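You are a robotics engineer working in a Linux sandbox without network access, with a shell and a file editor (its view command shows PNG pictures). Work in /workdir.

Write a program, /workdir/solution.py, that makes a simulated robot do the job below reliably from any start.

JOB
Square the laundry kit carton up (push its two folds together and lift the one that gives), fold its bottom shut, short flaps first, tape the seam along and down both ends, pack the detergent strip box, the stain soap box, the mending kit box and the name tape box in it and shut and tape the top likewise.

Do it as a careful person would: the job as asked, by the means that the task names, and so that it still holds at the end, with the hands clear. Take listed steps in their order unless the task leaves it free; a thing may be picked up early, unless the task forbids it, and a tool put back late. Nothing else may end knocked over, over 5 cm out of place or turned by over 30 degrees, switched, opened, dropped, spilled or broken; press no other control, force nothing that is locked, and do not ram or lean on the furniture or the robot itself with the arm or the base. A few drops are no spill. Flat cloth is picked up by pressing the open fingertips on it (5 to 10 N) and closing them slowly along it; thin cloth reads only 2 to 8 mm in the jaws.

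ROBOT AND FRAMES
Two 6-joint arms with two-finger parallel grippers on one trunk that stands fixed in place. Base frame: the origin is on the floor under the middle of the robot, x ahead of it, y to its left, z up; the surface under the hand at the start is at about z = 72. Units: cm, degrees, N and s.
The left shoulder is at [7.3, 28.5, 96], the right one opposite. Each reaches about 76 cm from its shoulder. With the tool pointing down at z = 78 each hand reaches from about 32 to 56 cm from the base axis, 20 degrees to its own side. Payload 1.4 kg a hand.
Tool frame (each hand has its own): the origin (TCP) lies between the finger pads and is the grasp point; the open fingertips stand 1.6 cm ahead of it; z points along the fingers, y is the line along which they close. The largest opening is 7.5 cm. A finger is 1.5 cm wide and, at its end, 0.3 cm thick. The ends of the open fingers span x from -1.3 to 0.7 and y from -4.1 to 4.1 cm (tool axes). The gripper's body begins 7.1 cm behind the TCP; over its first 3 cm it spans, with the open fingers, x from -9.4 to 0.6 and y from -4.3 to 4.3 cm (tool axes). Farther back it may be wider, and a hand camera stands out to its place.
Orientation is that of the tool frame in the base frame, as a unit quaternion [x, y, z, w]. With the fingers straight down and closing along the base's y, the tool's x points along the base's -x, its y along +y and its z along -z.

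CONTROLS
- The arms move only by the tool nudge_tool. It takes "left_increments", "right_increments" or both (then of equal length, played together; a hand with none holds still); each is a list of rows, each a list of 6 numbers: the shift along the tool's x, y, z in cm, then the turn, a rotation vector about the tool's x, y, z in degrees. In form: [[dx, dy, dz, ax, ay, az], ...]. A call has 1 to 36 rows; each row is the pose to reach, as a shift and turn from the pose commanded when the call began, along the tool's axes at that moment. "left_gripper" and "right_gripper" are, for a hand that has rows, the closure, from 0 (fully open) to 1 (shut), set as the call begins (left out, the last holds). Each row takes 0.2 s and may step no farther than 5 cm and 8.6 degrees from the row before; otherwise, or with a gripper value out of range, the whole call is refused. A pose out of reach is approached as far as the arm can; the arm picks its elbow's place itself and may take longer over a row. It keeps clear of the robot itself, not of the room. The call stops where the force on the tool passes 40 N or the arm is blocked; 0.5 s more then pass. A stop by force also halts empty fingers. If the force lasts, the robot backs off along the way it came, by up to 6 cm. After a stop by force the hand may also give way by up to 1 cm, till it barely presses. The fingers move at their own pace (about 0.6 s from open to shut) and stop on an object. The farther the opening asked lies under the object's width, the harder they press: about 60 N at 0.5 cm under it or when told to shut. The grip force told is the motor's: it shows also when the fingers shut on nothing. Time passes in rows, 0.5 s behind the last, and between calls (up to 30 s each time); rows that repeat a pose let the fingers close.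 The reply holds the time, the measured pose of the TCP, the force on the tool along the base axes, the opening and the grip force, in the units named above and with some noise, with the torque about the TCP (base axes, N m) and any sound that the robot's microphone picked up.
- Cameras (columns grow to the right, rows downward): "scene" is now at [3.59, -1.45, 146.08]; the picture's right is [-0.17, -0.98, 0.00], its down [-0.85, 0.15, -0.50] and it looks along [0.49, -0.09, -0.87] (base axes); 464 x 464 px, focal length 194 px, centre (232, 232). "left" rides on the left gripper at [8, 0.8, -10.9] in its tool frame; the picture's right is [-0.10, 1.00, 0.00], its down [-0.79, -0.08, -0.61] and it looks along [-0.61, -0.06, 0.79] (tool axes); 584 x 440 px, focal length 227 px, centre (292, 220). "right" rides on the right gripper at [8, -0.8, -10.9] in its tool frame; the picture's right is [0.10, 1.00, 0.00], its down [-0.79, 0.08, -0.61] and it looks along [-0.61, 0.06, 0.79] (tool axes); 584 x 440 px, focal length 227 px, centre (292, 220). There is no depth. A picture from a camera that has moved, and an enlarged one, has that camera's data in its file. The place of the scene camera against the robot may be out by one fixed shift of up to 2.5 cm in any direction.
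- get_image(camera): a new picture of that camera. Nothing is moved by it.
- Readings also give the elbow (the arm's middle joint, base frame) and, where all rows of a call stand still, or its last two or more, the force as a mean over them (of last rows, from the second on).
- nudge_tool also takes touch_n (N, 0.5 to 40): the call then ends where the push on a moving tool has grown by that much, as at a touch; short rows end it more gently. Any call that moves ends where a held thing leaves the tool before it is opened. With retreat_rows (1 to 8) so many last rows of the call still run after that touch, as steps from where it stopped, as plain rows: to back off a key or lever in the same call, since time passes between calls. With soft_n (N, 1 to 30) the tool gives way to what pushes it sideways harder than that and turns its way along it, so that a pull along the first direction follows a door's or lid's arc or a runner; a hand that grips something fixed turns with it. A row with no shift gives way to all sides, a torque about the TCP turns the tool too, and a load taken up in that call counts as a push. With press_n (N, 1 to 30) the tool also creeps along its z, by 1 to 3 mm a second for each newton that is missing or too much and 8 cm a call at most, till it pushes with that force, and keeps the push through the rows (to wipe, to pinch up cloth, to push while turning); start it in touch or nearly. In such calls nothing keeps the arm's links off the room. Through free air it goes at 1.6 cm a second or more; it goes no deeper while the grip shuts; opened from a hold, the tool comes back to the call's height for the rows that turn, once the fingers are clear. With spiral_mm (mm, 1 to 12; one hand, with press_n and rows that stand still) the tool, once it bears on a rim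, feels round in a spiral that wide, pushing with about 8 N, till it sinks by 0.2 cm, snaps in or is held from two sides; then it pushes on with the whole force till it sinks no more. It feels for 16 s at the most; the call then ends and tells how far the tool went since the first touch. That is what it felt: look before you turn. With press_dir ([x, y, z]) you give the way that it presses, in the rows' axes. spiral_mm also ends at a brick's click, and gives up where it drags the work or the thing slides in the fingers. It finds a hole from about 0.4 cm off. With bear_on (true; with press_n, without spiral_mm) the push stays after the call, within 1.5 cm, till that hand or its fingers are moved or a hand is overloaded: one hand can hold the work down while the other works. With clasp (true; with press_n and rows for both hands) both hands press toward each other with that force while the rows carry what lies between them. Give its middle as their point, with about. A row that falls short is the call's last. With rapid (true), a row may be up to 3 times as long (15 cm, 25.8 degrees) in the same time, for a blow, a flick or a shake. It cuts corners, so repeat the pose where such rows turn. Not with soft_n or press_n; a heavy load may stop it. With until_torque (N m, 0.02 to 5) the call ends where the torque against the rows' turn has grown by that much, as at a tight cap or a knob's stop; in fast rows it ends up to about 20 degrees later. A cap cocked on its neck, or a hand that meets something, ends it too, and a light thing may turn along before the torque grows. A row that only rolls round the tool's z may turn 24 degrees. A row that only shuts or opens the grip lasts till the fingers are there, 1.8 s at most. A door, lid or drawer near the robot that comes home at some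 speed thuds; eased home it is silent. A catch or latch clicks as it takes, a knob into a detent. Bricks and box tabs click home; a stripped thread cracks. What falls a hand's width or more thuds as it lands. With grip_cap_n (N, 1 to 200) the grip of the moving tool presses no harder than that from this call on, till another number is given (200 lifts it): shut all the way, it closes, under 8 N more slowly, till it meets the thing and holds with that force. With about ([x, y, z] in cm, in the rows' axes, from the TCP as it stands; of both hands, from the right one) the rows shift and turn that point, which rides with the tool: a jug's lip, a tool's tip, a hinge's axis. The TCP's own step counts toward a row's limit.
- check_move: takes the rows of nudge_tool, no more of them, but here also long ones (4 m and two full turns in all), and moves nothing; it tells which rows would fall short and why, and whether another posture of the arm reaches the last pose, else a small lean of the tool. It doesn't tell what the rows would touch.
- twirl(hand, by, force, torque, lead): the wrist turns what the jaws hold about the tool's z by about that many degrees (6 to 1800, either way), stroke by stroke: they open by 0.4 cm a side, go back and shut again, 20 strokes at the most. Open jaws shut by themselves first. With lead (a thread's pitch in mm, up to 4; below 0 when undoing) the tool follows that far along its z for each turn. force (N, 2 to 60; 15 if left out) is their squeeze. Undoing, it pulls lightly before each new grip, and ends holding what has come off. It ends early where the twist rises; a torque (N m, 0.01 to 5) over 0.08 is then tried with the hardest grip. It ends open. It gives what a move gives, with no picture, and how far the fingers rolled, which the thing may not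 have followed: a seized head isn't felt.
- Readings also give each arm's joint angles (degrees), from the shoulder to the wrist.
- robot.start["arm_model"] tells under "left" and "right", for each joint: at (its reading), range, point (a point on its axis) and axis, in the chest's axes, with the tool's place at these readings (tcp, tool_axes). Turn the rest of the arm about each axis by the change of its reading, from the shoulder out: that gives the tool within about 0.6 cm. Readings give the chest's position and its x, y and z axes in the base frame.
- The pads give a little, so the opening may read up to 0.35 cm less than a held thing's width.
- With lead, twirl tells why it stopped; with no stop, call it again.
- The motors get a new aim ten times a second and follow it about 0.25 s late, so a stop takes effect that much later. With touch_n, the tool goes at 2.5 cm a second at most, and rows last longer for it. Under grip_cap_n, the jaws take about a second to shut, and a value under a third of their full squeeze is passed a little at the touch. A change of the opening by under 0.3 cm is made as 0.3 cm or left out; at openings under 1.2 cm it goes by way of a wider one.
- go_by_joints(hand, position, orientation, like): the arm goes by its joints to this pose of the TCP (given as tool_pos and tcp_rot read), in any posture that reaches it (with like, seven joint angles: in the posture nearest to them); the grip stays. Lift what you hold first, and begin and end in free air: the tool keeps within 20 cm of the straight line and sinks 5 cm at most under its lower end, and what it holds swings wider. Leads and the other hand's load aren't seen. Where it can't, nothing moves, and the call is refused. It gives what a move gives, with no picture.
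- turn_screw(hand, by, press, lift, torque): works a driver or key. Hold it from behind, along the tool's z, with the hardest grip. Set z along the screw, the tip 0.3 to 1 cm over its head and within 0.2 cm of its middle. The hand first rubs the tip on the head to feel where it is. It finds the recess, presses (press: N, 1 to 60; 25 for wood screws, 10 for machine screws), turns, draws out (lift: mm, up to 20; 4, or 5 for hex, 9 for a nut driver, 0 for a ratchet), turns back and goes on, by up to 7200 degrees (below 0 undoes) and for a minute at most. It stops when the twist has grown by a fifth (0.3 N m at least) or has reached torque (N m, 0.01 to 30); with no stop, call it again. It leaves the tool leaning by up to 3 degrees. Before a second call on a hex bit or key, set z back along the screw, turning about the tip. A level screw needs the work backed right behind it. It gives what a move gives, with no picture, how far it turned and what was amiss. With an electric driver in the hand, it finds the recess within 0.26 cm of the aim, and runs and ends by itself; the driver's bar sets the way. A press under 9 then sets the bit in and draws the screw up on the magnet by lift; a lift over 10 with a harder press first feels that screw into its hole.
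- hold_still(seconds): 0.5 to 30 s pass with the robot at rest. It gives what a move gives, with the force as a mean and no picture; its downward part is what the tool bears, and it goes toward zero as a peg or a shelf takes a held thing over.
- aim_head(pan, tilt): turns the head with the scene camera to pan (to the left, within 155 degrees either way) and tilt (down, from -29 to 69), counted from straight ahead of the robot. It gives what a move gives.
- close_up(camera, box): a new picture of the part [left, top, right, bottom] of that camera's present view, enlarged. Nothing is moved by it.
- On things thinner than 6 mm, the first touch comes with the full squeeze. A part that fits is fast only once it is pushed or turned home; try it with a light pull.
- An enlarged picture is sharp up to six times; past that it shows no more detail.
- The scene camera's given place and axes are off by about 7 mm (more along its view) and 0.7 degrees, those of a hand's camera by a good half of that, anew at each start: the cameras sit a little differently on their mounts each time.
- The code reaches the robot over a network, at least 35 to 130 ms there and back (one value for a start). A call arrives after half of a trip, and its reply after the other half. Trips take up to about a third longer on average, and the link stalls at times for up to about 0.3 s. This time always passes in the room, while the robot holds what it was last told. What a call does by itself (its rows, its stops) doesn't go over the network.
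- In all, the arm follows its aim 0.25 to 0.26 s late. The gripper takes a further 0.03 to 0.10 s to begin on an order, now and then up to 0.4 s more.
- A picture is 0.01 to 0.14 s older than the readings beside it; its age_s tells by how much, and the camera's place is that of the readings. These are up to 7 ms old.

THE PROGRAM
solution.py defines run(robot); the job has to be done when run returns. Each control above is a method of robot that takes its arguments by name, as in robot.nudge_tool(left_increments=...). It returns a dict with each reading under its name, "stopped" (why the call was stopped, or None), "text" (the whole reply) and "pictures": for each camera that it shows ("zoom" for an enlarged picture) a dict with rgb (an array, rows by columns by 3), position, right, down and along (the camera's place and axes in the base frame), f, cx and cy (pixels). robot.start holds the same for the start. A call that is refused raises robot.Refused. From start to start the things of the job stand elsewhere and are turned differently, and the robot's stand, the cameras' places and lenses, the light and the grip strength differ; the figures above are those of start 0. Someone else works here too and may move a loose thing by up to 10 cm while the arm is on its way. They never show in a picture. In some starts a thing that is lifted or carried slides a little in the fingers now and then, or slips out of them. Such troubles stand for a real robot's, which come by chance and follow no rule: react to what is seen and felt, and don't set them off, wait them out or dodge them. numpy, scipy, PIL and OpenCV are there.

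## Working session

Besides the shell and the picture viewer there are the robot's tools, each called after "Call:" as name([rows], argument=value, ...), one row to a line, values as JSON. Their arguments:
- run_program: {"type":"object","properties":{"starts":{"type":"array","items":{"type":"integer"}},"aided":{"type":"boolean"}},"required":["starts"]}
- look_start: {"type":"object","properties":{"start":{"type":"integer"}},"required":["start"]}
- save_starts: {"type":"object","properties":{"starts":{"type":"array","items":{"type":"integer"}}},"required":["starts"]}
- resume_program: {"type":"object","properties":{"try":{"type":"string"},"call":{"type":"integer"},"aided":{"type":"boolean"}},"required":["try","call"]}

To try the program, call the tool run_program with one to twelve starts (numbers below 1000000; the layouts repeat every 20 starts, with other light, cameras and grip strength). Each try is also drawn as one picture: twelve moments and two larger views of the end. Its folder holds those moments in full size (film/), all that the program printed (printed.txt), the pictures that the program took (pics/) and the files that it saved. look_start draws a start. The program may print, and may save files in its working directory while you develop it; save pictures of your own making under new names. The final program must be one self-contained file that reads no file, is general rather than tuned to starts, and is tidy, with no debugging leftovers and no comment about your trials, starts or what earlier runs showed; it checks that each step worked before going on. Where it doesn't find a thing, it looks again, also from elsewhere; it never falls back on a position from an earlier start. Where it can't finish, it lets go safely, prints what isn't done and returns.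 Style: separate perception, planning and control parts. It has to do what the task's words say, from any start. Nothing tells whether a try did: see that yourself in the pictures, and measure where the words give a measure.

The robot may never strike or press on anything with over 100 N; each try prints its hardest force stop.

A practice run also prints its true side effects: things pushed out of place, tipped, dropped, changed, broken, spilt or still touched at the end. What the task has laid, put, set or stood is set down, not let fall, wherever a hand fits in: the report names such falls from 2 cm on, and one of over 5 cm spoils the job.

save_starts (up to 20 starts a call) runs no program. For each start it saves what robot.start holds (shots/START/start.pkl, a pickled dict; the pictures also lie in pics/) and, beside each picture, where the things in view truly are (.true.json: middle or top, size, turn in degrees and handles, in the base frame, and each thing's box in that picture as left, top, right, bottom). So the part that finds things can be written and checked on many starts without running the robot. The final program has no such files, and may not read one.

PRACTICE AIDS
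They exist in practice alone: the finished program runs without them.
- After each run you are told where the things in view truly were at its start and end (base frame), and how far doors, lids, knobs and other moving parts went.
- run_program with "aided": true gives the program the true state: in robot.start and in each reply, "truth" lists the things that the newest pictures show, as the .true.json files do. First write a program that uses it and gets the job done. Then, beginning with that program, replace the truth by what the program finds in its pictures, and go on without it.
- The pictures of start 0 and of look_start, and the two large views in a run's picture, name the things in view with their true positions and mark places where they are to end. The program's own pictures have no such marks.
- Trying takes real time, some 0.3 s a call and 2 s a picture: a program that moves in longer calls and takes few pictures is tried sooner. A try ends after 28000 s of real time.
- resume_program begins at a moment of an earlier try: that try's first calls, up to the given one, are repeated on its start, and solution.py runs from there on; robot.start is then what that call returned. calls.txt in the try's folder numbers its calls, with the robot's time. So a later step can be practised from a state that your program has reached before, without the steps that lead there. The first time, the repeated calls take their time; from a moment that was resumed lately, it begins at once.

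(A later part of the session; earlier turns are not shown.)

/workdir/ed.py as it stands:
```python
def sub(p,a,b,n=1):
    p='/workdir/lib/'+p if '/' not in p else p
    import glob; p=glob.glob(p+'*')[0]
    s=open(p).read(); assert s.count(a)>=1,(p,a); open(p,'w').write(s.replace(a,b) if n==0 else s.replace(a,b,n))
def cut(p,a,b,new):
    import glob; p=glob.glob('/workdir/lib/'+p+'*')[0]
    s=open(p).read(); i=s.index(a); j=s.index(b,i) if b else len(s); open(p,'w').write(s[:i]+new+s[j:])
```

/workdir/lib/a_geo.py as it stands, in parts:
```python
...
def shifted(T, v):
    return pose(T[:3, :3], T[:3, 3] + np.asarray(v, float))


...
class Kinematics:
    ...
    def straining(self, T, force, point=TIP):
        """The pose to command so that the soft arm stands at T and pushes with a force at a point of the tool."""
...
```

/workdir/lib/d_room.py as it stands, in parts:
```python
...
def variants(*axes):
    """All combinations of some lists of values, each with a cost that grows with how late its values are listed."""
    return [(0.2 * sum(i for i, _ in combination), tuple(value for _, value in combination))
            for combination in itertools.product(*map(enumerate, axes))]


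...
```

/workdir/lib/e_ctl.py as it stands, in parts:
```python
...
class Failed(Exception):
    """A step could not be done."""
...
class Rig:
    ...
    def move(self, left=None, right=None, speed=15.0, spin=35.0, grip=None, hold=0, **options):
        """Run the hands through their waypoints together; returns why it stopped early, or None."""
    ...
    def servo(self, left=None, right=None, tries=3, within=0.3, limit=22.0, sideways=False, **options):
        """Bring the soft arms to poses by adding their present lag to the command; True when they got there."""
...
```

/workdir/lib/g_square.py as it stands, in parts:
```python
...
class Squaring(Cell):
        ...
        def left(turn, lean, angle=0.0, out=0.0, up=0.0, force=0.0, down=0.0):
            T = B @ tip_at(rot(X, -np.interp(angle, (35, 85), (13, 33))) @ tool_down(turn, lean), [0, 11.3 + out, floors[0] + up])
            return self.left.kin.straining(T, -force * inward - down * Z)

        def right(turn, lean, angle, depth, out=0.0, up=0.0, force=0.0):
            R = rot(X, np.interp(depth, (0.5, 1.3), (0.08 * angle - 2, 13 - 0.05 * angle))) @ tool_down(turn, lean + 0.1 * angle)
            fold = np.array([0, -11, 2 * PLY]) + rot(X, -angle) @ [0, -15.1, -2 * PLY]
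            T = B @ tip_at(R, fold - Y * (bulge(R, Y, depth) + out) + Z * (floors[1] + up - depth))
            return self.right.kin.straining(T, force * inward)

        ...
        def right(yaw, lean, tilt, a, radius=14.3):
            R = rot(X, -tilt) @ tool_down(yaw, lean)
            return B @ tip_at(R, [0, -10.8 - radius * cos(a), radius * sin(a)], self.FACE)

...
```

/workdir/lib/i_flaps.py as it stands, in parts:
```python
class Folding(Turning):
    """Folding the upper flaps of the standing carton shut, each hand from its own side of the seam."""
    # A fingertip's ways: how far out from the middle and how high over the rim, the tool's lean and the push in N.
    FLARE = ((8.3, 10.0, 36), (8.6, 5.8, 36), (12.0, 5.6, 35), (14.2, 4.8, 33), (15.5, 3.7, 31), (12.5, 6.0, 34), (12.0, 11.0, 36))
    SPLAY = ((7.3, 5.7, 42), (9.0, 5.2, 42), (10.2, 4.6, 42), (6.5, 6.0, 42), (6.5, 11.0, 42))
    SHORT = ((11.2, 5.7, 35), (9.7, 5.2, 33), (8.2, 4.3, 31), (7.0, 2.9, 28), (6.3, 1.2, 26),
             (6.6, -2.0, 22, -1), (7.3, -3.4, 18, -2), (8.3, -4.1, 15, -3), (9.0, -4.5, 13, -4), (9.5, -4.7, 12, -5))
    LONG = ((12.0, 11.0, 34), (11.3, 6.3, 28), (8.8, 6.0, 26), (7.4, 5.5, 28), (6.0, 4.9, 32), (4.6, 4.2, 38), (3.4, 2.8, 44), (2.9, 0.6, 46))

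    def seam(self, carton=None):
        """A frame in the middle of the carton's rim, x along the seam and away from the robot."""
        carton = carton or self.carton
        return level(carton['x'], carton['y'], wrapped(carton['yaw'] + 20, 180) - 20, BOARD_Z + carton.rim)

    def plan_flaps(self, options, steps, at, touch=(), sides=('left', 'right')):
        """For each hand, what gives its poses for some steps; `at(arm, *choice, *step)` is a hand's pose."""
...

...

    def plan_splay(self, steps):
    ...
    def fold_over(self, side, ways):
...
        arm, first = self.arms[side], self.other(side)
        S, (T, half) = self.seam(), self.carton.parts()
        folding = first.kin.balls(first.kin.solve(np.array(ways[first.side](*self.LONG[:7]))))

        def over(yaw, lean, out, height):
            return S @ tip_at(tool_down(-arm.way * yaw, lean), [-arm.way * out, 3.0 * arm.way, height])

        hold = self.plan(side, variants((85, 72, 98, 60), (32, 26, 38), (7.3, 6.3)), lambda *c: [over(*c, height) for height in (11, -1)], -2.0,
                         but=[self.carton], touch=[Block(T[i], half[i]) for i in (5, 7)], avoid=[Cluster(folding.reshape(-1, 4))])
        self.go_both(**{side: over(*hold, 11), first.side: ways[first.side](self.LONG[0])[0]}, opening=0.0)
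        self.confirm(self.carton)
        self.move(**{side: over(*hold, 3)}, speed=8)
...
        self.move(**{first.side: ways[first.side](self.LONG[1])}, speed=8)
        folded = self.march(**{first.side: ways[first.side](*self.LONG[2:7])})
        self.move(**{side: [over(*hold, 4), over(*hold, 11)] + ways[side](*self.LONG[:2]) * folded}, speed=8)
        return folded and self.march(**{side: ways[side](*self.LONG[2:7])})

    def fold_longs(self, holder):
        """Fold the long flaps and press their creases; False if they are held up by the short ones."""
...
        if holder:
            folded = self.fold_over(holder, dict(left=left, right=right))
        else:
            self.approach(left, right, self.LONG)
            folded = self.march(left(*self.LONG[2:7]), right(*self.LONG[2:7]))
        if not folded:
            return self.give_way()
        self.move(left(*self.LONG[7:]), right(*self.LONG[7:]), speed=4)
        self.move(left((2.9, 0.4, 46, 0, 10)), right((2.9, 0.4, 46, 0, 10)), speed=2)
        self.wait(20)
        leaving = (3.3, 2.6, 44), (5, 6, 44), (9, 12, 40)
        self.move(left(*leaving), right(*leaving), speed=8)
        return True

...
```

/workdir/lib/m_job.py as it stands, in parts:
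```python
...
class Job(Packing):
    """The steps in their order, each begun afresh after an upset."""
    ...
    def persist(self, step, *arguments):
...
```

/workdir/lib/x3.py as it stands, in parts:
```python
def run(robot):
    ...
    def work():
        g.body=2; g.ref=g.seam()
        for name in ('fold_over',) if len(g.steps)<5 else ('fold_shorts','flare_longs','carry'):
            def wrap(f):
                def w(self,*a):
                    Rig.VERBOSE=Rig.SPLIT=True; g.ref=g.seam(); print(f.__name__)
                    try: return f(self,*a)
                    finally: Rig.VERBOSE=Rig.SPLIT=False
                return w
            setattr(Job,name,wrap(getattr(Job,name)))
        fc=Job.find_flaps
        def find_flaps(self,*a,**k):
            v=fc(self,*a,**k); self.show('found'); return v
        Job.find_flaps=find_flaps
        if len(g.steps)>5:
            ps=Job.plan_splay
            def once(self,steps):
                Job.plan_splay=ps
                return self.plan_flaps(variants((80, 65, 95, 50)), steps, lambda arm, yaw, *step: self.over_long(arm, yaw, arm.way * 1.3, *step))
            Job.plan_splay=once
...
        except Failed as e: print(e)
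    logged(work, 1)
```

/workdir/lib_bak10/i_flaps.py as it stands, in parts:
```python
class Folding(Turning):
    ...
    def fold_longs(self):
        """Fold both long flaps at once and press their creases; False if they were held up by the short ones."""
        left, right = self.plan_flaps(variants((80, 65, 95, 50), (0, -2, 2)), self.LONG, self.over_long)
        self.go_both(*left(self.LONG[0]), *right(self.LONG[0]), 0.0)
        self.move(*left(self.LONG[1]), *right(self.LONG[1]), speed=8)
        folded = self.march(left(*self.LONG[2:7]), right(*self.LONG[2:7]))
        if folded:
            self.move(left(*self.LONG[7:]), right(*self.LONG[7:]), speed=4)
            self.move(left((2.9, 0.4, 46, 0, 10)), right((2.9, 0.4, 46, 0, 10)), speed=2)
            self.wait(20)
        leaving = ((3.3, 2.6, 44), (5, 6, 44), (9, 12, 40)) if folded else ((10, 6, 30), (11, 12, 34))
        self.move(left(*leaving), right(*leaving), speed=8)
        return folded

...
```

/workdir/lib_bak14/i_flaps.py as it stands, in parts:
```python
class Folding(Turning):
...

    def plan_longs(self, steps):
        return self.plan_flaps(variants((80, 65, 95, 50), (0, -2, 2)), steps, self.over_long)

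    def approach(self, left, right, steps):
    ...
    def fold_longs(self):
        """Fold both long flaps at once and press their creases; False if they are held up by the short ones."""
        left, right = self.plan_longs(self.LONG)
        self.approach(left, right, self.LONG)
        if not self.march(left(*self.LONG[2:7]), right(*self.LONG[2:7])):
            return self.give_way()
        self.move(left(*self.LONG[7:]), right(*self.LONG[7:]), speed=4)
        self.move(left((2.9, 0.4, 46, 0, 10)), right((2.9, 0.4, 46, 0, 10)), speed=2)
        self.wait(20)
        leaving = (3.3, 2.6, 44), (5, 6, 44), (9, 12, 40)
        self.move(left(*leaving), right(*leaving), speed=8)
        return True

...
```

```bash
cd /workdir; python3 - <<'EOF'
from ed import *
sub('i_','''    def plan_longs(self, steps):
        return self.plan_flaps(variants((80, 65, 95, 50), (0, -2, 2)), steps, self.over_long)
''','''    def plan_longs(self, middle):
        return self.plan_flaps(variants((80, 65, 95, 50), middle * np.array([1, 0.5, 0])), self.LONG, self.over_long)
''')
sub('i_','''        left, right = self.plan_longs(self.LONG)
''','''        left, right = self.plan_longs(-2.0 * self.arms[holder].way if holder else 0.0)
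''')
sub('i_','''        """Fold the long flaps in turn, one hand holding its short flap down till the other long flap lies over it."""''',
'''        """Fold the long flaps in turn, one hand pressing its short flap and the carton down till a long flap lies over it."""''')
sub('i_','''        self.servo(**{side: over(*hold, -0.9)}, tries=2, speed=3)
''','''        self.servo(**{side: over(*hold, -0.5)}, tries=1, speed=4)
        self.move(**{side: shifted(arm.aim, -3.2 * Z)}, speed=2, touch_n=5)
        self.move(**{side: arm.kin.straining(arm.aim, -9 * Z)}, speed=2)
''')
sub('x3',"        g.persist(g.fold_shut,len(g.steps)<5)","""        if len(g.steps)<5:
            fo=Job.fold_longs
            def fl(self,*a):
                r=fo(self,*a); self.find_flaps(90,52); raise Failed('end')
            Job.fold_longs=fl
        try: g.persist(g.fold_shut,len(g.steps)<5)
        except Failed as e: print(e)""")
EOF
./mkj x3
```

```text
(no output)
```

Call:
resume_program(try="113_start22", call=607, aided=true)

```text
start 22: the program ran to its end; ended at 1323 s after 64 calls; force stops 0; side effects: none; picture: runs/118_start22/film.png
truly, at the start (base frame, cm): laundry kit carton middle [34.8, -2.1, 73.1], turned -90.0 degrees; detergent strip box middle [54.9, 22.7, 74.1], turned 0.0 degrees; laundry kit carton inside top [30.4, -2.0, 80.7], turned -90.0 degrees; stain soap box middle [39.9, 16.8, 74.4], turned -84.0 degrees; mending kit box middle [31.0, 20.4, 74.0], turned -87.0 degrees; name tape box middle [33.1, 32.0, 74.1], turned -91.0 degrees; laundry kit carton front bottom flap middle [25.9, -2.0, 73.1], turned to 0.0 degrees (shut 90.0, open 0.0); laundry kit carton left bottom flap middle [26.3, 1.5, 73.7], turned to 0.0 degrees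 (shut 90.0, open 0.0); laundry kit carton back bottom flap middle [25.8, -17.0, 74.0], turned to 0.0 degrees (shut 90.0, open 0.0); laundry kit carton left wall middle [34.8, 1.4, 73.7], turned to 2.0 degrees (shut 90.0, open 0.0); laundry kit carton back wall middle [34.7, -17.1, 74.0], turned to 178.0 degrees (shut 90.0, open 0.0); black work board middle [35.7, -10.6, 72.4], turned -90.0 degrees; laundry kit carton right bottom flap middle [26.2, -20.5, 73.3], turned to -0.0 degrees (shut 90.0, open 0.0); laundry kit carton right wall middle [34.7, -20.6, 73.3], turned to 2.0 degrees (shut 90.0, open 0.0); laundry kit carton left top flap middle [43.3, 1.4, 73.7], turned to 0.0 degrees (shut 90.0, open 0.0); laundry kit carton front top flap middle [43.7, -2.2, 73.1], turned to 0.0 degrees (shut 90.0, open 0.0)
truly, at the end (base frame, cm): laundry kit carton middle [37.3, 4.2, 78.1], turned -28.0 degrees; laundry kit carton back top flap middle [31.3, -6.5, 85.5], turned to 53.3 degrees (shut 90.0, open 0.0); laundry kit carton right top flap middle [40.2, -5.9, 83.0], turned to 87.9 degrees (shut 90.0, open 0.0); laundry kit carton front top flap middle [35.9, 1.5, 85.5], turned to 52.8 degrees (shut 90.0, open 0.0); laundry kit carton back wall middle [29.9, -9.3, 78.1], turned to 89.0 degrees (shut 90.0, open 0.0); laundry kit carton left top flap middle [27.0, 0.9, 82.2], turned to 99.1 degrees (shut 90.0, open 0.0); laundry kit carton right wall middle [43.5, -7.7, 78.1], turned to 91.0 degrees (shut 90.0, open 0.0); laundry kit carton back bottom flap middle [31.7, -5.9, 73.1], turned to 90.0 degrees (shut 90.0, open 0.0); laundry kit carton left wall middle [23.7, 2.7, 78.1], turned to 91.0 degrees (shut 90.0, open 0.0); black work board middle [35.8, -10.6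, 72.4], turned -90.0 degrees; red tape gun middle [35.5, -42.9, 75.8], turned 31.0 degrees; carton leaflet middle [66.4, -10.9, 85.3], turned -84.0 degrees
truly, parts that move: laundry kit carton front bottom flap turns from 90 (shut) to 0 (open) degrees: 0 at the start, 0 to 90.3 on the way, 90 at the end; laundry kit carton left bottom flap turns from 90 (shut) to 0 (open) degrees: 0 at the start, 0 to 94.9 on the way, 94.9 at the end; laundry kit carton back bottom flap turns from 90 (shut) to 0 (open) degrees: 0 at the start, 0 to 90.3 on the way, 90 at the end; laundry kit carton left wall turns from 90 (shut) to 0 (open) degrees: 2 at the start, 2 to 91 on the way, 91 at the end; laundry kit carton back wall turns from 90 (shut) to 0 (open) degrees: 178 at the start, 89 to 178 on the way, 89 at the end; laundry kit carton right bottom flap turns from 90 (shut) to 0 (open) degrees: -0 at the start, -0 to 90 on the way, 89.7 at the end; laundry kit carton right wall turns from 90 (shut) to 0 (open) degrees: 2 at the start, 2 to 91 on the way, 91 at the end; laundry kit carton left top flap turns from 90 (shut) to 0 (open) degrees: 0 at the start, -30.7 to 163.4 on the way, 99.1 at the end
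resumed 113_start22 607 0.0
end
```

```bash
cd /workdir; sed 's/ c=[^ ]*//g' runs/118*/log.txt | cut -c1-140 | head -36
```

```text
#611 1196s found 34,-2,78/-30 Bt=-20 Fb=90 Ft=-19 Lb=95 Lt=-31 Lw=91 Rt=-31 | 35,-2/-30 90,-31,-18,-12,-19 
  confirm carton 0.75 0.77 [0.5 0. ] 3
#635 1255s found 34,-2,78/-30 Bb=90 Lt=99 Rb=90 Rt=71 | 36,-2/-31 90,70,-22,90,-21 
fold_over
  plan fold_over right 2.9 (85, 26, 7.3)
#636 L p=0.2,11.8,10.5 F=-2,-0,0 R p=7.2,-2.8,11.0 F=-1,-2,-1 Bb=90 Bt=-20 Fb=90 Ft=-19 Lt=99 Rb=90 Rt=71 C=-1.4,-0.5/1  
#640 R p=7.1,-3.0,3.2 F=1,0,0 C=-1.4,-0.5/1  
#641 R p=7.2,-2.9,-0.5 F=-1,-0,2 Rt=98 C=-1.4,-0.5/1  
#642 R p=7.4,-2.9,-1.8 F=1,1,4 Rt=118 C=-1.4,-0.5/1  STOP in row 6 (right hand): the force on the tool changed by as muc
#643 R p=7.4,-3.0,-2.0 F=0,-0,13 C=-1.4,-0.5/1  
#644 L p=-0.1,11.0,6.1 F=-1,0,-0 C=-1.4,-0.5/1  
#645 L p=0.8,9.2,5.8 F=-1,3,4 Ft=-9 C=-1.4,-0.5/1  
#646 L p=1.2,7.6,5.4 F=-0,3,3 Ft=4 C=-1.4,-0.5/1  
#647 L p=1.2,6.6,4.6 F=1,4,2 Ft=12 C=-1.4,-0.5/1  
#648 L p=1.0,6.2,4.8 F=-1,4,1 C=-1.4,-0.5/1  
#649 L p=1.3,4.8,4.3 F=0,6,3 Ft=30 C=-1.4,-0.5/1  
#650 L p=1.3,3.3,3.1 F=-1,7,5 Ft=52 C=-1.4,-0.5/1  
#651 R p=7.4,-3.0,3.8 F=1,2,0 Ft=47 Rt=88 C=-1.4,-1.5/3  
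#652 R p=7.4,-3.0,10.7 F=0,-0,-1 Lb=95 C=-1.4,-1.5/3  
#653 R p=2.2,-12.0,10.9 F=1,1,0 C=-1.4,-1.5/3  
#654 R p=2.0,-11.4,6.6 F=-0,-8,17 C=-1.4,-1.5/3  
#655 R p=2.0,-8.7,5.7 F=-1,-1,0 Bt=5 C=-1.4,-1.5/3  
#656 R p=1.9,-7.9,5.4 F=-2,-3,2 Bt=11 C=-1.4,-1.5/3  
#657 R p=1.9,-7.4,4.3 F=0,-3,1 Bt=17 C=-1.4,-1.5/3  
#658 R p=2.0,-6.6,4.5 F=2,-6,1 Bt=25 C=-1.4,-1.5/3  
#659 R p=1.9,-5.1,3.8 F=0,-7,2 Bt=43 C=-1.4,-1.5/3  
#660 R p=2.0,-1.9,3.3 F=-0,-5,5 Bt=67 C=-1.4,-1.5/3  
#661 R p=2.2,-1.9,3.8 F=0,-1,4 Bt=63 C=-1.4,-1.5/3  
#671 1322s found 34,-3,78/-28 Bt=53 Ft=53 Rt=88 | 35,-3/-29 90,90,52,90,53 
#671 1322s fold_s 34,-3,78/-28 | 35,-3/-29 90,90,52,90,53 
end
```

```bash
cd /workdir; python3 - <<'EOF'
from ed import *
sub('i_',"LONG = ((12.0, 11.0, 34), (11.3, 6.3, 28),","LONG = ((13.2, 11.0, 34), (12.5, 6.3, 28),")
sub('i_','''        self.move(**{side: [over(*hold, 4), over(*hold, 11)] +''','''        if folded:
            self.move(**{first.side: ways[first.side](self.LONG[7], (2.9, 0.5, 46, 0, 6))}, speed=3)
        self.move(**{side: [over(*hold, 4), over(*hold, 11)] +''')
sub('i_',"ways[first.side](*self.LONG[:7]))))","ways[first.side](*self.LONG))))")
sub('i_',"        self.move(left(*self.LONG[7:]), right(*self.LONG[7:]), speed=4)","        self.move(left(self.LONG[7]), right(self.LONG[7]), speed=4)")
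EOF
./mkj x4
```

```text
(no output)
```

Call:
run_program(starts=[32,33,34,35,37,38], aided=true)

```text
start 32: the program ran to its end; ended at 2493 s after 1203 calls; force stops 0; side effects: none; picture: runs/119_start32/film.png
truly, at the start (base frame, cm): laundry kit carton middle [35.5, -9.1, 73.1], turned -90.0 degrees; detergent strip box middle [50.0, 8.7, 74.3], turned 51.0 degrees; laundry kit carton inside top [31.1, -9.1, 80.7], turned -90.0 degrees; stain soap box middle [32.1, 20.1, 74.4], turned -87.0 degrees; mending kit box middle [44.4, 24.5, 74.0], turned 5.0 degrees; name tape box middle [24.0, 15.4, 74.1], turned -93.0 degrees; laundry kit carton left wall middle [35.5, -5.6, 73.7], turned to 2.0 degrees (shut 90.0, open 0.0); laundry kit carton left bottom flap middle [27.0, -5.6, 73.7], turned to 0.0 degrees (shut 90.0, open 0.0); laundry kit carton front bottom flap middle [26.6, -9.1, 73.1], turned to 0.0 degrees (shut 90.0, open 0.0); black work board middle [36.5, -17.6, 72.4], turned -90.0 degrees; laundry kit carton left top flap middle [44.0, -5.5, 73.7], turned to 0.0 degrees (shut 90.0, open 0.0); laundry kit carton front top flap middle [44.4, -9.1, 73.1], turned to 0.0 degrees (shut 90.0, open 0.0); laundry kit carton back wall middle [35.5, -24.1, 74.0], turned to 178.0 degrees (shut 90.0, open 0.0); laundry kit carton back bottom flap middle [26.7, -24.1, 74.0], turned to 0.0 degrees (shut 90.0, open 0.0); laundry kit carton back top flap middle [44.4, -24.0, 74.0], turned to 0.0 degrees (shut 90.0, open 0.0); laundry kit carton right wall middle [35.5, -27.6, 73.3], turned to 2.0 degrees (shut 90.0, open 0.0)
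truly, at the end (base frame, cm): laundry kit carton middle [32.7, -19.1, 78.1], turned 137.0 degrees; laundry kit carton right top flap middle [32.5, -8.2, 82.8], turned to 90.0 degrees (shut 90.0, open 0.0); laundry kit carton right wall middle [29.7, -5.7, 78.1], turned to 88.5 degrees (shut 90.0, open 0.0); laundry kit carton back top flap middle [40.3, -10.4, 83.2], turned to 90.3 degrees (shut 90.0, open 0.0); laundry kit carton back wall middle [42.9, -7.6, 78.1], turned to 91.5 degrees (shut 90.0, open 0.0); laundry kit carton front top flap middle [35.3, -16.3, 83.2], turned to 90.4 degrees (shut 90.0, open 0.0); laundry kit carton left top flap middle [43.2, -18.5, 82.2], turned to 100.0 degrees (shut 90.0, open 0.0); laundry kit carton front bottom flap middle [35.3, -16.3, 73.1], turned to 90.0 degrees (shut 90.0, open 0.0); black work board middle [36.8, -17.9, 72.4], turned -90.0 degrees; laundry kit carton left wall middle [46.0, -21.0, 78.1], turned to 88.5 degrees (shut 90.0, open 0.0); carton leaflet middle [71.5, -7.6, 85.3], turned -100.0 degrees
truly, parts that move: laundry kit carton left wall turns from 90 (shut) to 0 (open) degrees: 2 at the start, 2 to 133.7 on the way, 88.5 at the end; laundry kit carton left bottom flap turns from 90 (shut) to 0 (open) degrees: 0 at the start, 0 to 164.9 on the way, 97.1 at the end; laundry kit carton front bottom flap turns from 90 (shut) to 0 (open) degrees: 0 at the start, -30.3 to 90.8 on the way, 90 at the end; laundry kit carton left top flap turns from 90 (shut) to 0 (open) degrees: 0 at the start, -56.1 to 164.9 on the way, 100 at the end; laundry kit carton front top flap turns from 90 (shut) to 0 (open) degrees: 0 at the start, -39.3 to 90.4 on the way, 90.4 at the end; laundry kit carton back wall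 turns from 90 (shut) to 0 (open) degrees: 178 at the start, 46.3 to 178 on the way, 91.5 at the end; laundry kit carton back bottom flap turns from 90 (shut) to 0 (open) degrees: 0 at the start, -37.3 to 90.7 on the way, 90 at the end; laundry kit carton back top flap turns from 90 (shut) to 0 (open) degrees: 0 at the start, -38.4 to 90.4 on the way, 90.3 at the end
#1180 2453s tape_e 38,-13,78/-43 | 37,-13/-43 90,90,90,90,90 rip snap
#1203 2493s finish 38,-13,78/-43 | 36,-13/-43 90,90,90,90,90

start 33: the program ran to its end; ended at 146 s after 58 calls; force stops 0; side effects: none; picture: runs/119_start33/film.png
truly, at the start (base frame, cm): laundry kit carton middle [34.1, -8.1, 73.1], turned -91.0 degrees; detergent strip box middle [50.5, 15.6, 74.3], turned 104.0 degrees; laundry kit carton inside top [29.7, -8.0, 80.7], turned -91.0 degrees; stain soap box middle [33.7, 25.9, 74.4], turned -167.0 degrees; mending kit box middle [30.7, 14.5, 74.0], turned -88.0 degrees; name tape box middle [23.3, 16.7, 74.1], turned -94.0 degrees; black work board middle [34.9, -16.6, 72.4], turned -91.0 degrees; laundry kit carton back wall middle [33.8, -23.1, 74.0], turned to 178.0 degrees (shut 90.0, open 0.0); laundry kit carton left wall middle [34.2, -4.6, 73.7], turned to 2.0 degrees (shut 90.0, open 0.0); laundry kit carton front top flap middle [43.0, -8.3, 73.1], turned to 0.0 degrees (shut 90.0, open 0.0); laundry kit carton back top flap middle [42.7, -23.3, 74.0], turned to 0.0 degrees (shut 90.0, open 0.0); laundry kit carton left top flap middle [42.7, -4.8, 73.7], turned to 0.0 degrees (shut 90.0, open 0.0); laundry kit carton front bottom flap middle [25.3, -7.9, 73.1], turned to 0.0 degrees (shut 90.0, open 0.0); laundry kit carton back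 bottom flap middle [24.9, -22.9, 74.0], turned to 0.0 degrees (shut 90.0, open 0.0); laundry kit carton left bottom flap middle [25.7, -4.4, 73.7], turned to 0.0 degrees (shut 90.0, open 0.0); carton leaflet middle [64.6, -16.3, 85.3], turned -90.0 degrees
truly, at the end (base frame, cm): laundry kit carton middle [38.7, -8.1, 73.1], turned -92.0 degrees; detergent strip box middle [50.5, 15.6, 74.3], turned 104.0 degrees; stain soap box middle [33.7, 25.9, 74.4], turned -167.0 degrees; mending kit box middle [30.7, 14.5, 74.0], turned -88.0 degrees; name tape box middle [23.3, 16.7, 74.1], turned -94.0 degrees; laundry kit carton back wall middle [38.7, -7.6, 88.4], turned to 88.2 degrees (shut 90.0, open 0.0); laundry kit carton left wall middle [39.0, 3.3, 80.8], turned to 91.8 degrees (shut 90.0, open 0.0); laundry kit carton back bottom flap middle [29.8, -7.4, 88.4], turned to 0.0 degrees (shut 90.0, open 0.0); laundry kit carton right bottom flap middle [29.9, -18.8, 80.8], turned to 0.0 degrees (shut 90.0, open 0.0); laundry kit carton left bottom flap middle [30.5, 3.6, 80.8], turned to -0.0 degrees (shut 90.0, open 0.0); laundry kit carton right wall middle [38.4, -19.0, 80.8], turned to 91.8 degrees (shut 90.0, open 0.0); laundry kit carton back top flap middle [47.6, -7.8, 88.4], turned to 0.1 degrees (shut 90.0, open 0.0); laundry kit carton left top flap middle [47.5, 3.0, 80.8], turned to 1.3 degrees (shut 90.0, open 0.0); laundry kit carton right top flap middle [46.9, -19.2, 80.8], turned to -0.0 degrees (shut 90.0, open 0.0); black work board middle [34.9, -16.6, 72.4], turned -91.0 degrees; laundry kit carton front bottom flap middle [29.8, -7.8, 73.1], turned to 0.9 degrees (shut 90.0, open 0.0)
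truly, parts that move: laundry kit carton back wall turns from 90 (shut) to 0 (open) degrees: 178 at the start, 45.3 to 178 on the way, 88.2 at the end; laundry kit carton left wall turns from 90 (shut) to 0 (open) degrees: 2 at the start, 2 to 134.7 on the way, 91.8 at the end; laundry kit carton front top flap turns from 90 (shut) to 0 (open) degrees: 0 at the start, 0 to 0.5 on the way, 0.4 at the end; laundry kit carton back top flap turns from 90 (shut) to 0 (open) degrees: 0 at the start, 0 to 0.1 on the way, 0.1 at the end; laundry kit carton left top flap turns from 90 (shut) to 0 (open) degrees: 0 at the start, 0 to 1.6 on the way, 1.3 at the end; laundry kit carton front bottom flap turns from 90 (shut) to 0 (open) degrees: 0 at the start, 0 to 0.9 on the way, 0.9 at the end; laundry kit carton back bottom flap turns from 90 (shut) to 0 (open) degrees: 0 at the start, 0 to 0 on the way, 0 at the end; laundry kit carton left bottom flap turns from 90 (shut) to 0 (open) degrees: 0 at the start, 0 to 0 on the way, -0 at the end
  stand right -1.6 [ -0.  35.  -1.  44. -72.] 0.7
Stopped: no hand can stand the carton up. Not done: stand it on its top flaps; fold the bottom shut; tape the bottom; turn the carton over; pack the f

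start 34: the program ran to its end; ended at 1592 s after 812 calls; force stops 1, the hardest at 42 N; side effects: none; picture: runs/119_start34/film.png
truly, at the start (base frame, cm): laundry kit carton middle [40.0, 3.5, 73.1], turned -90.0 degrees; detergent strip box middle [60.0, 23.8, 74.1], turned 161.0 degrees; laundry kit carton inside top [35.5, 3.5, 80.7], turned -90.0 degrees; stain soap box middle [31.5, 37.8, 74.4], turned -4.0 degrees; mending kit box middle [46.0, 35.6, 74.0], turned 179.0 degrees; name tape box middle [28.5, 28.0, 74.1], turned -93.0 degrees; laundry kit carton front bottom flap middle [31.1, 3.5, 73.1], turned to 0.0 degrees (shut 90.0, open 0.0); laundry kit carton left bottom flap middle [31.5, 7.0, 73.7], turned to 0.0 degrees (shut 90.0, open 0.0); laundry kit carton back bottom flap middle [31.1, -11.5, 74.0], turned to 0.0 degrees (shut 90.0, open 0.0); laundry kit carton left wall middle [40.0, 7.0, 73.7], turned to 2.0 degrees (shut 90.0, open 0.0); black work board middle [41.0, -5.0, 72.4], turned -90.0 degrees; laundry kit carton back wall middle [40.0, -11.5, 74.0], turned to 178.0 degrees (shut 90.0, open 0.0); laundry kit carton left top flap middle [48.5, 7.0, 73.7], turned to 0.0 degrees (shut 90.0, open 0.0); laundry kit carton front top flap middle [48.9, 3.5, 73.1], turned to 0.0 degrees (shut 90.0, open 0.0); laundry kit carton back top flap middle [48.9, -11.5, 74.0], turned to 0.0 degrees (shut 90.0, open 0.0); red tape gun middle [41.4, -38.0, 75.8], turned 0.0 degrees
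truly, at the end (base frame, cm): laundry kit carton middle [31.8, -13.3, 78.1], turned 140.0 degrees; laundry kit carton front top flap middle [34.2, -10.4, 83.2], turned to 90.2 degrees (shut 90.0, open 0.0); laundry kit carton right top flap middle [31.0, -2.3, 82.8], turned to 89.9 degrees (shut 90.0, open 0.0); laundry kit carton left top flap middle [42.1, -12.2, 82.2], turned to 99.5 degrees (shut 90.0, open 0.0); laundry kit carton back top flap middle [38.8, -4.1, 83.2], turned to 90.2 degrees (shut 90.0, open 0.0); laundry kit carton right wall middle [28.0, 0.0, 78.1], turned to 87.5 degrees (shut 90.0, open 0.0); laundry kit carton left wall middle [45.0, -14.5, 78.1], turned to 87.5 degrees (shut 90.0, open 0.0); laundry kit carton back wall middle [41.2, -1.2, 78.1], turned to 92.5 degrees (shut 90.0, open 0.0); black work board middle [41.1, -5.0, 72.4], turned -90.0 degrees; red tape gun middle [41.4, -38.1, 75.8], turned 1.0 degrees
truly, parts that move: laundry kit carton front bottom flap turns from 90 (shut) to 0 (open) degrees: 0 at the start, -36.2 to 90.6 on the way, 90 at the end; laundry kit carton left bottom flap turns from 90 (shut) to 0 (open) degrees: 0 at the start, 0 to 166.6 on the way, 98 at the end; laundry kit carton back bottom flap turns from 90 (shut) to 0 (open) degrees: 0 at the start, -38.6 to 90.8 on the way, 90 at the end; laundry kit carton left wall turns from 90 (shut) to 0 (open) degrees: 2 at the start, 2 to 134.7 on the way, 87.5 at the end; laundry kit carton back wall turns from 90 (shut) to 0 (open) degrees: 178 at the start, 45.3 to 178 on the way, 92.5 at the end; laundry kit carton left top flap turns from 90 (shut) to 0 (open) degrees: 0 at the start, -64.6 to 163.9 on the way, 99.5 at the end; laundry kit carton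 front top flap turns from 90 (shut) to 0 (open) degrees: 0 at the start, -40.4 to 90.6 on the way, 90.2 at the end; laundry kit carton back top flap turns from 90 (shut) to 0 (open) degrees: 0 at the start, -38.1 to 90.4 on the way, 90.2 at the end
#788 1555s tape_e 36,-7,78/-39 | 36,-8/-41 90,90,90,90,90 rip snap
#812 1591s finish 36,-7,78/-39 | 36,-8/-42 90,90,90,90,90

start 35: the program ran to its end; ended at 156 s after 61 calls; force stops 0; side effects: none; picture: runs/119_start35/film.png
truly, at the start (base frame, cm): laundry kit carton middle [35.0, -6.5, 73.1], turned -90.0 degrees; detergent strip box middle [54.3, 17.6, 74.2], turned 149.0 degrees; laundry kit carton inside top [30.5, -6.5, 80.7], turned -90.0 degrees; stain soap box middle [40.6, 10.9, 74.4], turned 173.0 degrees; mending kit box middle [30.9, 11.6, 74.0], turned -70.0 degrees; name tape box middle [23.5, 18.0, 74.1], turned -93.0 degrees; laundry kit carton left wall middle [35.0, -3.0, 73.7], turned to 2.0 degrees (shut 90.0, open 0.0); laundry kit carton front bottom flap middle [26.1, -6.5, 73.1], turned to 0.0 degrees (shut 90.0, open 0.0); black work board middle [36.0, -15.0, 72.4], turned -90.0 degrees; laundry kit carton left bottom flap middle [26.5, -3.0, 73.7], turned to 0.0 degrees (shut 90.0, open 0.0); laundry kit carton back wall middle [35.0, -21.5, 74.0], turned to 178.0 degrees (shut 90.0, open 0.0); laundry kit carton back bottom flap middle [26.1, -21.5, 74.0], turned to 0.0 degrees (shut 90.0, open 0.0); laundry kit carton front top flap middle [43.9, -6.5, 73.1], turned to 0.0 degrees (shut 90.0, open 0.0); laundry kit carton left top flap middle [43.5, -3.0, 73.7], turned to 0.0 degrees (shut 90.0, open 0.0); laundry kit carton right bottom flap middle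 [26.5, -25.0, 73.3], turned to -0.0 degrees (shut 90.0, open 0.0); laundry kit carton back top flap middle [43.9, -21.5, 74.0], turned to 0.0 degrees (shut 90.0, open 0.0)
truly, at the end (base frame, cm): laundry kit carton middle [40.6, -8.2, 73.1], turned -93.0 degrees; detergent strip box middle [54.3, 17.6, 74.2], turned 149.0 degrees; stain soap box middle [40.7, 11.2, 74.4], turned 169.0 degrees; mending kit box middle [30.8, 12.0, 74.0], turned -68.0 degrees; name tape box middle [23.5, 18.0, 74.1], turned -93.0 degrees; laundry kit carton back bottom flap middle [31.8, -7.3, 88.4], turned to 0.0 degrees (shut 90.0, open 0.0); laundry kit carton back wall middle [40.6, -7.6, 88.4], turned to 88.1 degrees (shut 90.0, open 0.0); laundry kit carton right bottom flap middle [31.7, -18.7, 80.8], turned to 0.0 degrees (shut 90.0, open 0.0); laundry kit carton left bottom flap middle [32.6, 3.6, 80.8], turned to 0.0 degrees (shut 90.0, open 0.0); laundry kit carton left wall middle [41.1, 3.3, 80.8], turned to 91.9 degrees (shut 90.0, open 0.0); laundry kit carton right wall middle [40.1, -19.1, 80.8], turned to 91.9 degrees (shut 90.0, open 0.0); laundry kit carton front bottom flap middle [31.7, -7.8, 73.1], turned to 0.2 degrees (shut 90.0, open 0.0); laundry kit carton back top flap middle [49.5, -8.0, 88.4], turned to 0.0 degrees (shut 90.0, open 0.0); laundry kit carton left top flap middle [49.6, 2.8, 80.8], turned to 1.0 degrees (shut 90.0, open 0.0); black work board middle [36.0, -15.0, 72.4], turned -90.0 degrees; laundry kit carton right top flap middle [48.6, -19.4, 80.8], turned to 0.0 degrees (shut 90.0, open 0.0)
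truly, parts that move: laundry kit carton left wall turns from 90 (shut) to 0 (open) degrees: 2 at the start, 2 to 134.8 on the way, 91.9 at the end; laundry kit carton front bottom flap turns from 90 (shut) to 0 (open) degrees: 0 at the start, 0 to 0.2 on the way, 0.2 at the end; laundry kit carton left bottom flap turns from 90 (shut) to 0 (open) degrees: 0 at the start, 0 to 0 on the way, 0 at the end; laundry kit carton back wall turns from 90 (shut) to 0 (open) degrees: 178 at the start, 45.2 to 178 on the way, 88.1 at the end; laundry kit carton back bottom flap turns from 90 (shut) to 0 (open) degrees: 0 at the start, 0 to 0 on the way, 0 at the end; laundry kit carton front top flap turns from 90 (shut) to 0 (open) degrees: 0 at the start, 0 to 0.4 on the way, 0.4 at the end; laundry kit carton left top flap turns from 90 (shut) to 0 (open) degrees: 0 at the start, 0 to 1 on the way, 1 at the end; laundry kit carton right bottom flap turns from 90 (shut) to 0 (open) degrees: -0 at the start, -0 to -0 on the way, 0 at the end
  stand right -1.6 [ -0.  35.  -1.  44. -72.] 0.4
Stopped: no hand can stand the carton up. Not done: stand it on its top flaps; fold the bottom shut; tape the bottom; turn the carton over; pack the f

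start 37: the program ran to its end; ended at 1504 s after 787 calls; force stops 1, the hardest at 42 N; side effects: none; picture: runs/119_start37/film.png
truly, at the start (base frame, cm): laundry kit carton middle [33.6, 5.5, 73.1], turned -89.0 degrees; detergent strip box middle [47.8, 25.0, 74.3], turned 145.0 degrees; laundry kit carton inside top [29.1, 5.4, 80.7], turned -89.0 degrees; stain soap box middle [36.9, 30.1, 74.4], turned -92.0 degrees; mending kit box middle [29.0, 27.9, 74.0], turned -86.0 degrees; name tape box middle [23.6, 39.0, 74.1], turned 78.0 degrees; laundry kit carton back bottom flap middle [25.0, -9.7, 74.0], turned to 0.0 degrees (shut 90.0, open 0.0); laundry kit carton front bottom flap middle [24.7, 5.3, 73.1], turned to 0.0 degrees (shut 90.0, open 0.0); laundry kit carton back wall middle [33.9, -9.5, 74.0], turned to 178.0 degrees (shut 90.0, open 0.0); black work board middle [34.8, -3.0, 72.4], turned -89.0 degrees; laundry kit carton left bottom flap middle [25.0, 8.8, 73.7], turned to 0.0 degrees (shut 90.0, open 0.0); laundry kit carton left wall middle [33.5, 9.0, 73.7], turned to 2.0 degrees (shut 90.0, open 0.0); laundry kit carton back top flap middle [42.8, -9.3, 74.0], turned to 0.0 degrees (shut 90.0, open 0.0); laundry kit carton front top flap middle [42.4, 5.7, 73.1], turned to 0.0 degrees (shut 90.0, open 0.0); laundry kit carton left top flap middle [42.0, 9.2, 73.7], turned to 0.0 degrees (shut 90.0, open 0.0); red tape gun middle [35.9, -35.9, 75.8], turned 1.0 degrees
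truly, at the end (base frame, cm): laundry kit carton middle [41.9, -0.3, 78.1], turned -49.0 degrees; laundry kit carton back top flap middle [33.3, -7.9, 83.2], turned to 90.3 degrees (shut 90.0, open 0.0); laundry kit carton back wall middle [30.4, -10.4, 78.1], turned to 90.7 degrees (shut 90.0, open 0.0); laundry kit carton right top flap middle [41.0, -11.1, 81.8], turned to 104.8 degrees (shut 90.0, open 0.0); laundry kit carton front top flap middle [39.1, -2.8, 83.2], turned to 90.2 degrees (shut 90.0, open 0.0); laundry kit carton right wall middle [43.5, -13.8, 78.1], turned to 89.3 degrees (shut 90.0, open 0.0); laundry kit carton left top flap middle [31.4, 0.2, 82.8], turned to 90.0 degrees (shut 90.0, open 0.0); laundry kit carton back bottom flap middle [33.3, -7.9, 73.1], turned to 90.0 degrees (shut 90.0, open 0.0); red tape gun middle [35.9, -35.8, 75.8], turned 2.0 degrees; laundry kit carton left wall middle [28.9, 3.1, 78.1], turned to 89.3 degrees (shut 90.0, open 0.0); black work board middle [34.8, -3.0, 72.4], turned -89.0 degrees; carton leaflet middle [67.6, 7.2, 85.3], turned -92.0 degrees
truly, parts that move: laundry kit carton back bottom flap turns from 90 (shut) to 0 (open) degrees: 0 at the start, -39.3 to 90.9 on the way, 90 at the end; laundry kit carton front bottom flap turns from 90 (shut) to 0 (open) degrees: 0 at the start, -33.5 to 90.9 on the way, 90 at the end; laundry kit carton back wall turns from 90 (shut) to 0 (open) degrees: 178 at the start, 45.3 to 178 on the way, 90.7 at the end; laundry kit carton left bottom flap turns from 90 (shut) to 0 (open) degrees: 0 at the start, 0 to 163 on the way, 89.7 at the end; laundry kit carton left wall turns from 90 (shut) to 0 (open) degrees: 2 at the start, 2 to 134.7 on the way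, 89.3 at the end; laundry kit carton back top flap turns from 90 (shut) to 0 (open) degrees: 0 at the start, -38.6 to 91.1 on the way, 90.3 at the end; laundry kit carton front top flap turns from 90 (shut) to 0 (open) degrees: 0 at the start, -40.3 to 90.4 on the way, 90.2 at the end; laundry kit carton left top flap turns from 90 (shut) to 0 (open) degrees: 0 at the start, -56.9 to 118.6 on the way, 90 at the end
#763 1469s tape_e 36,-5,78/-49 | 35,-6/-50 90,90,90,90,90 rip snap
#787 1504s finish 36,-5,78/-49 | 35,-6/-50 90,90,90,90,90

start 38: the program ran to its end; ended at 126 s after 57 calls; force stops 0; side effects: none; picture: runs/119_start38/film.png
truly, at the start (base frame, cm): laundry kit carton middle [39.0, 2.3, 73.1], turned -91.0 degrees; detergent strip box middle [47.8, 25.2, 74.3], turned 122.0 degrees; laundry kit carton inside top [34.5, 2.4, 80.7], turned -91.0 degrees; stain soap box middle [35.4, 25.0, 74.4], turned 117.0 degrees; mending kit box middle [35.3, 35.9, 74.0], turned 173.0 degrees; name tape box middle [27.8, 27.0, 74.1], turned -94.0 degrees; laundry kit carton front bottom flap middle [30.1, 2.4, 73.1], turned to 0.0 degrees (shut 90.0, open 0.0); laundry kit carton back bottom flap middle [29.9, -12.6, 74.0], turned to 0.0 degrees (shut 90.0, open 0.0); laundry kit carton left bottom flap middle [30.5, 5.9, 73.7], turned to 0.0 degrees (shut 90.0, open 0.0); laundry kit carton left wall middle [39.0, 5.8, 73.7], turned to 2.0 degrees (shut 90.0, open 0.0); laundry kit carton back wall middle [38.7, -12.7, 74.0], turned to 178.0 degrees (shut 90.0, open 0.0); black work board middle [39.8, -6.2, 72.4], turned -91.0 degrees; laundry kit carton front top flap middle [47.8, 2.2, 73.1], turned to 0.0 degrees (shut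 90.0, open 0.0); laundry kit carton left top flap middle [47.5, 5.7, 73.7], turned to 0.0 degrees (shut 90.0, open 0.0); laundry kit carton back top flap middle [47.6, -12.8, 74.0], turned to 0.0 degrees (shut 90.0, open 0.0); red tape gun middle [39.7, -39.2, 75.8], turned -1.0 degrees
truly, at the end (base frame, cm): laundry kit carton middle [38.1, -5.1, 73.1], turned -95.0 degrees; detergent strip box middle [47.8, 25.2, 74.3], turned 122.0 degrees; stain soap box middle [35.4, 25.0, 74.4], turned 117.0 degrees; mending kit box middle [35.3, 35.9, 74.0], turned 173.0 degrees; name tape box middle [27.8, 27.0, 74.1], turned -94.0 degrees; laundry kit carton back bottom flap middle [29.2, -3.9, 88.4], turned to 0.0 degrees (shut 90.0, open 0.0); laundry kit carton back wall middle [38.1, -4.8, 88.4], turned to 88.6 degrees (shut 90.0, open 0.0); laundry kit carton right bottom flap middle [28.6, -15.3, 80.8], turned to -0.0 degrees (shut 90.0, open 0.0); laundry kit carton right wall middle [37.0, -16.1, 80.8], turned to 91.4 degrees (shut 90.0, open 0.0); laundry kit carton back top flap middle [46.9, -5.6, 88.4], turned to 0.0 degrees (shut 90.0, open 0.0); laundry kit carton left bottom flap middle [30.7, 7.0, 80.8], turned to -0.0 degrees (shut 90.0, open 0.0); laundry kit carton right top flap middle [45.5, -16.9, 80.8], turned to 0.0 degrees (shut 90.0, open 0.0); laundry kit carton front bottom flap middle [29.2, -4.3, 73.1], turned to 0.2 degrees (shut 90.0, open 0.0); laundry kit carton left wall middle [39.1, 6.2, 80.8], turned to 91.4 degrees (shut 90.0, open 0.0); black work board middle [39.8, -6.2, 72.4], turned -91.0 degrees; laundry kit carton left top flap middle [47.6, 5.4, 80.8], turned to -0.0 degrees (shut 90.0, open 0.0)
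truly, parts that move: laundry kit carton front bottom flap turns from 90 (shut) to 0 (open) degrees: 0 at the start, 0 to 0.2 on the way, 0.2 at the end; laundry kit carton back bottom flap turns from 90 (shut) to 0 (open) degrees: 0 at the start, 0 to 0 on the way, 0 at the end; laundry kit carton left bottom flap turns from 90 (shut) to 0 (open) degrees: 0 at the start, 0 to 0 on the way, -0 at the end; laundry kit carton left wall turns from 90 (shut) to 0 (open) degrees: 2 at the start, 2 to 134.5 on the way, 91.4 at the end; laundry kit carton back wall turns from 90 (shut) to 0 (open) degrees: 178 at the start, 45.5 to 178 on the way, 88.6 at the end; laundry kit carton front top flap turns from 90 (shut) to 0 (open) degrees: 0 at the start, 0 to 1.2 on the way, 1.2 at the end; laundry kit carton left top flap turns from 90 (shut) to 0 (open) degrees: 0 at the start, 0 to 0 on the way, -0 at the end; laundry kit carton back top flap turns from 90 (shut) to 0 (open) degrees: 0 at the start, 0 to 0 on the way, 0 at the end
  stand right -0.6 [  3.  50.  -1.  44. -80.] 2.7
Stopped: no hand can stand the carton up. Not done: stand it on its top flaps; fold the bottom shut; tape the bottom; turn the carton over; pack the f
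```

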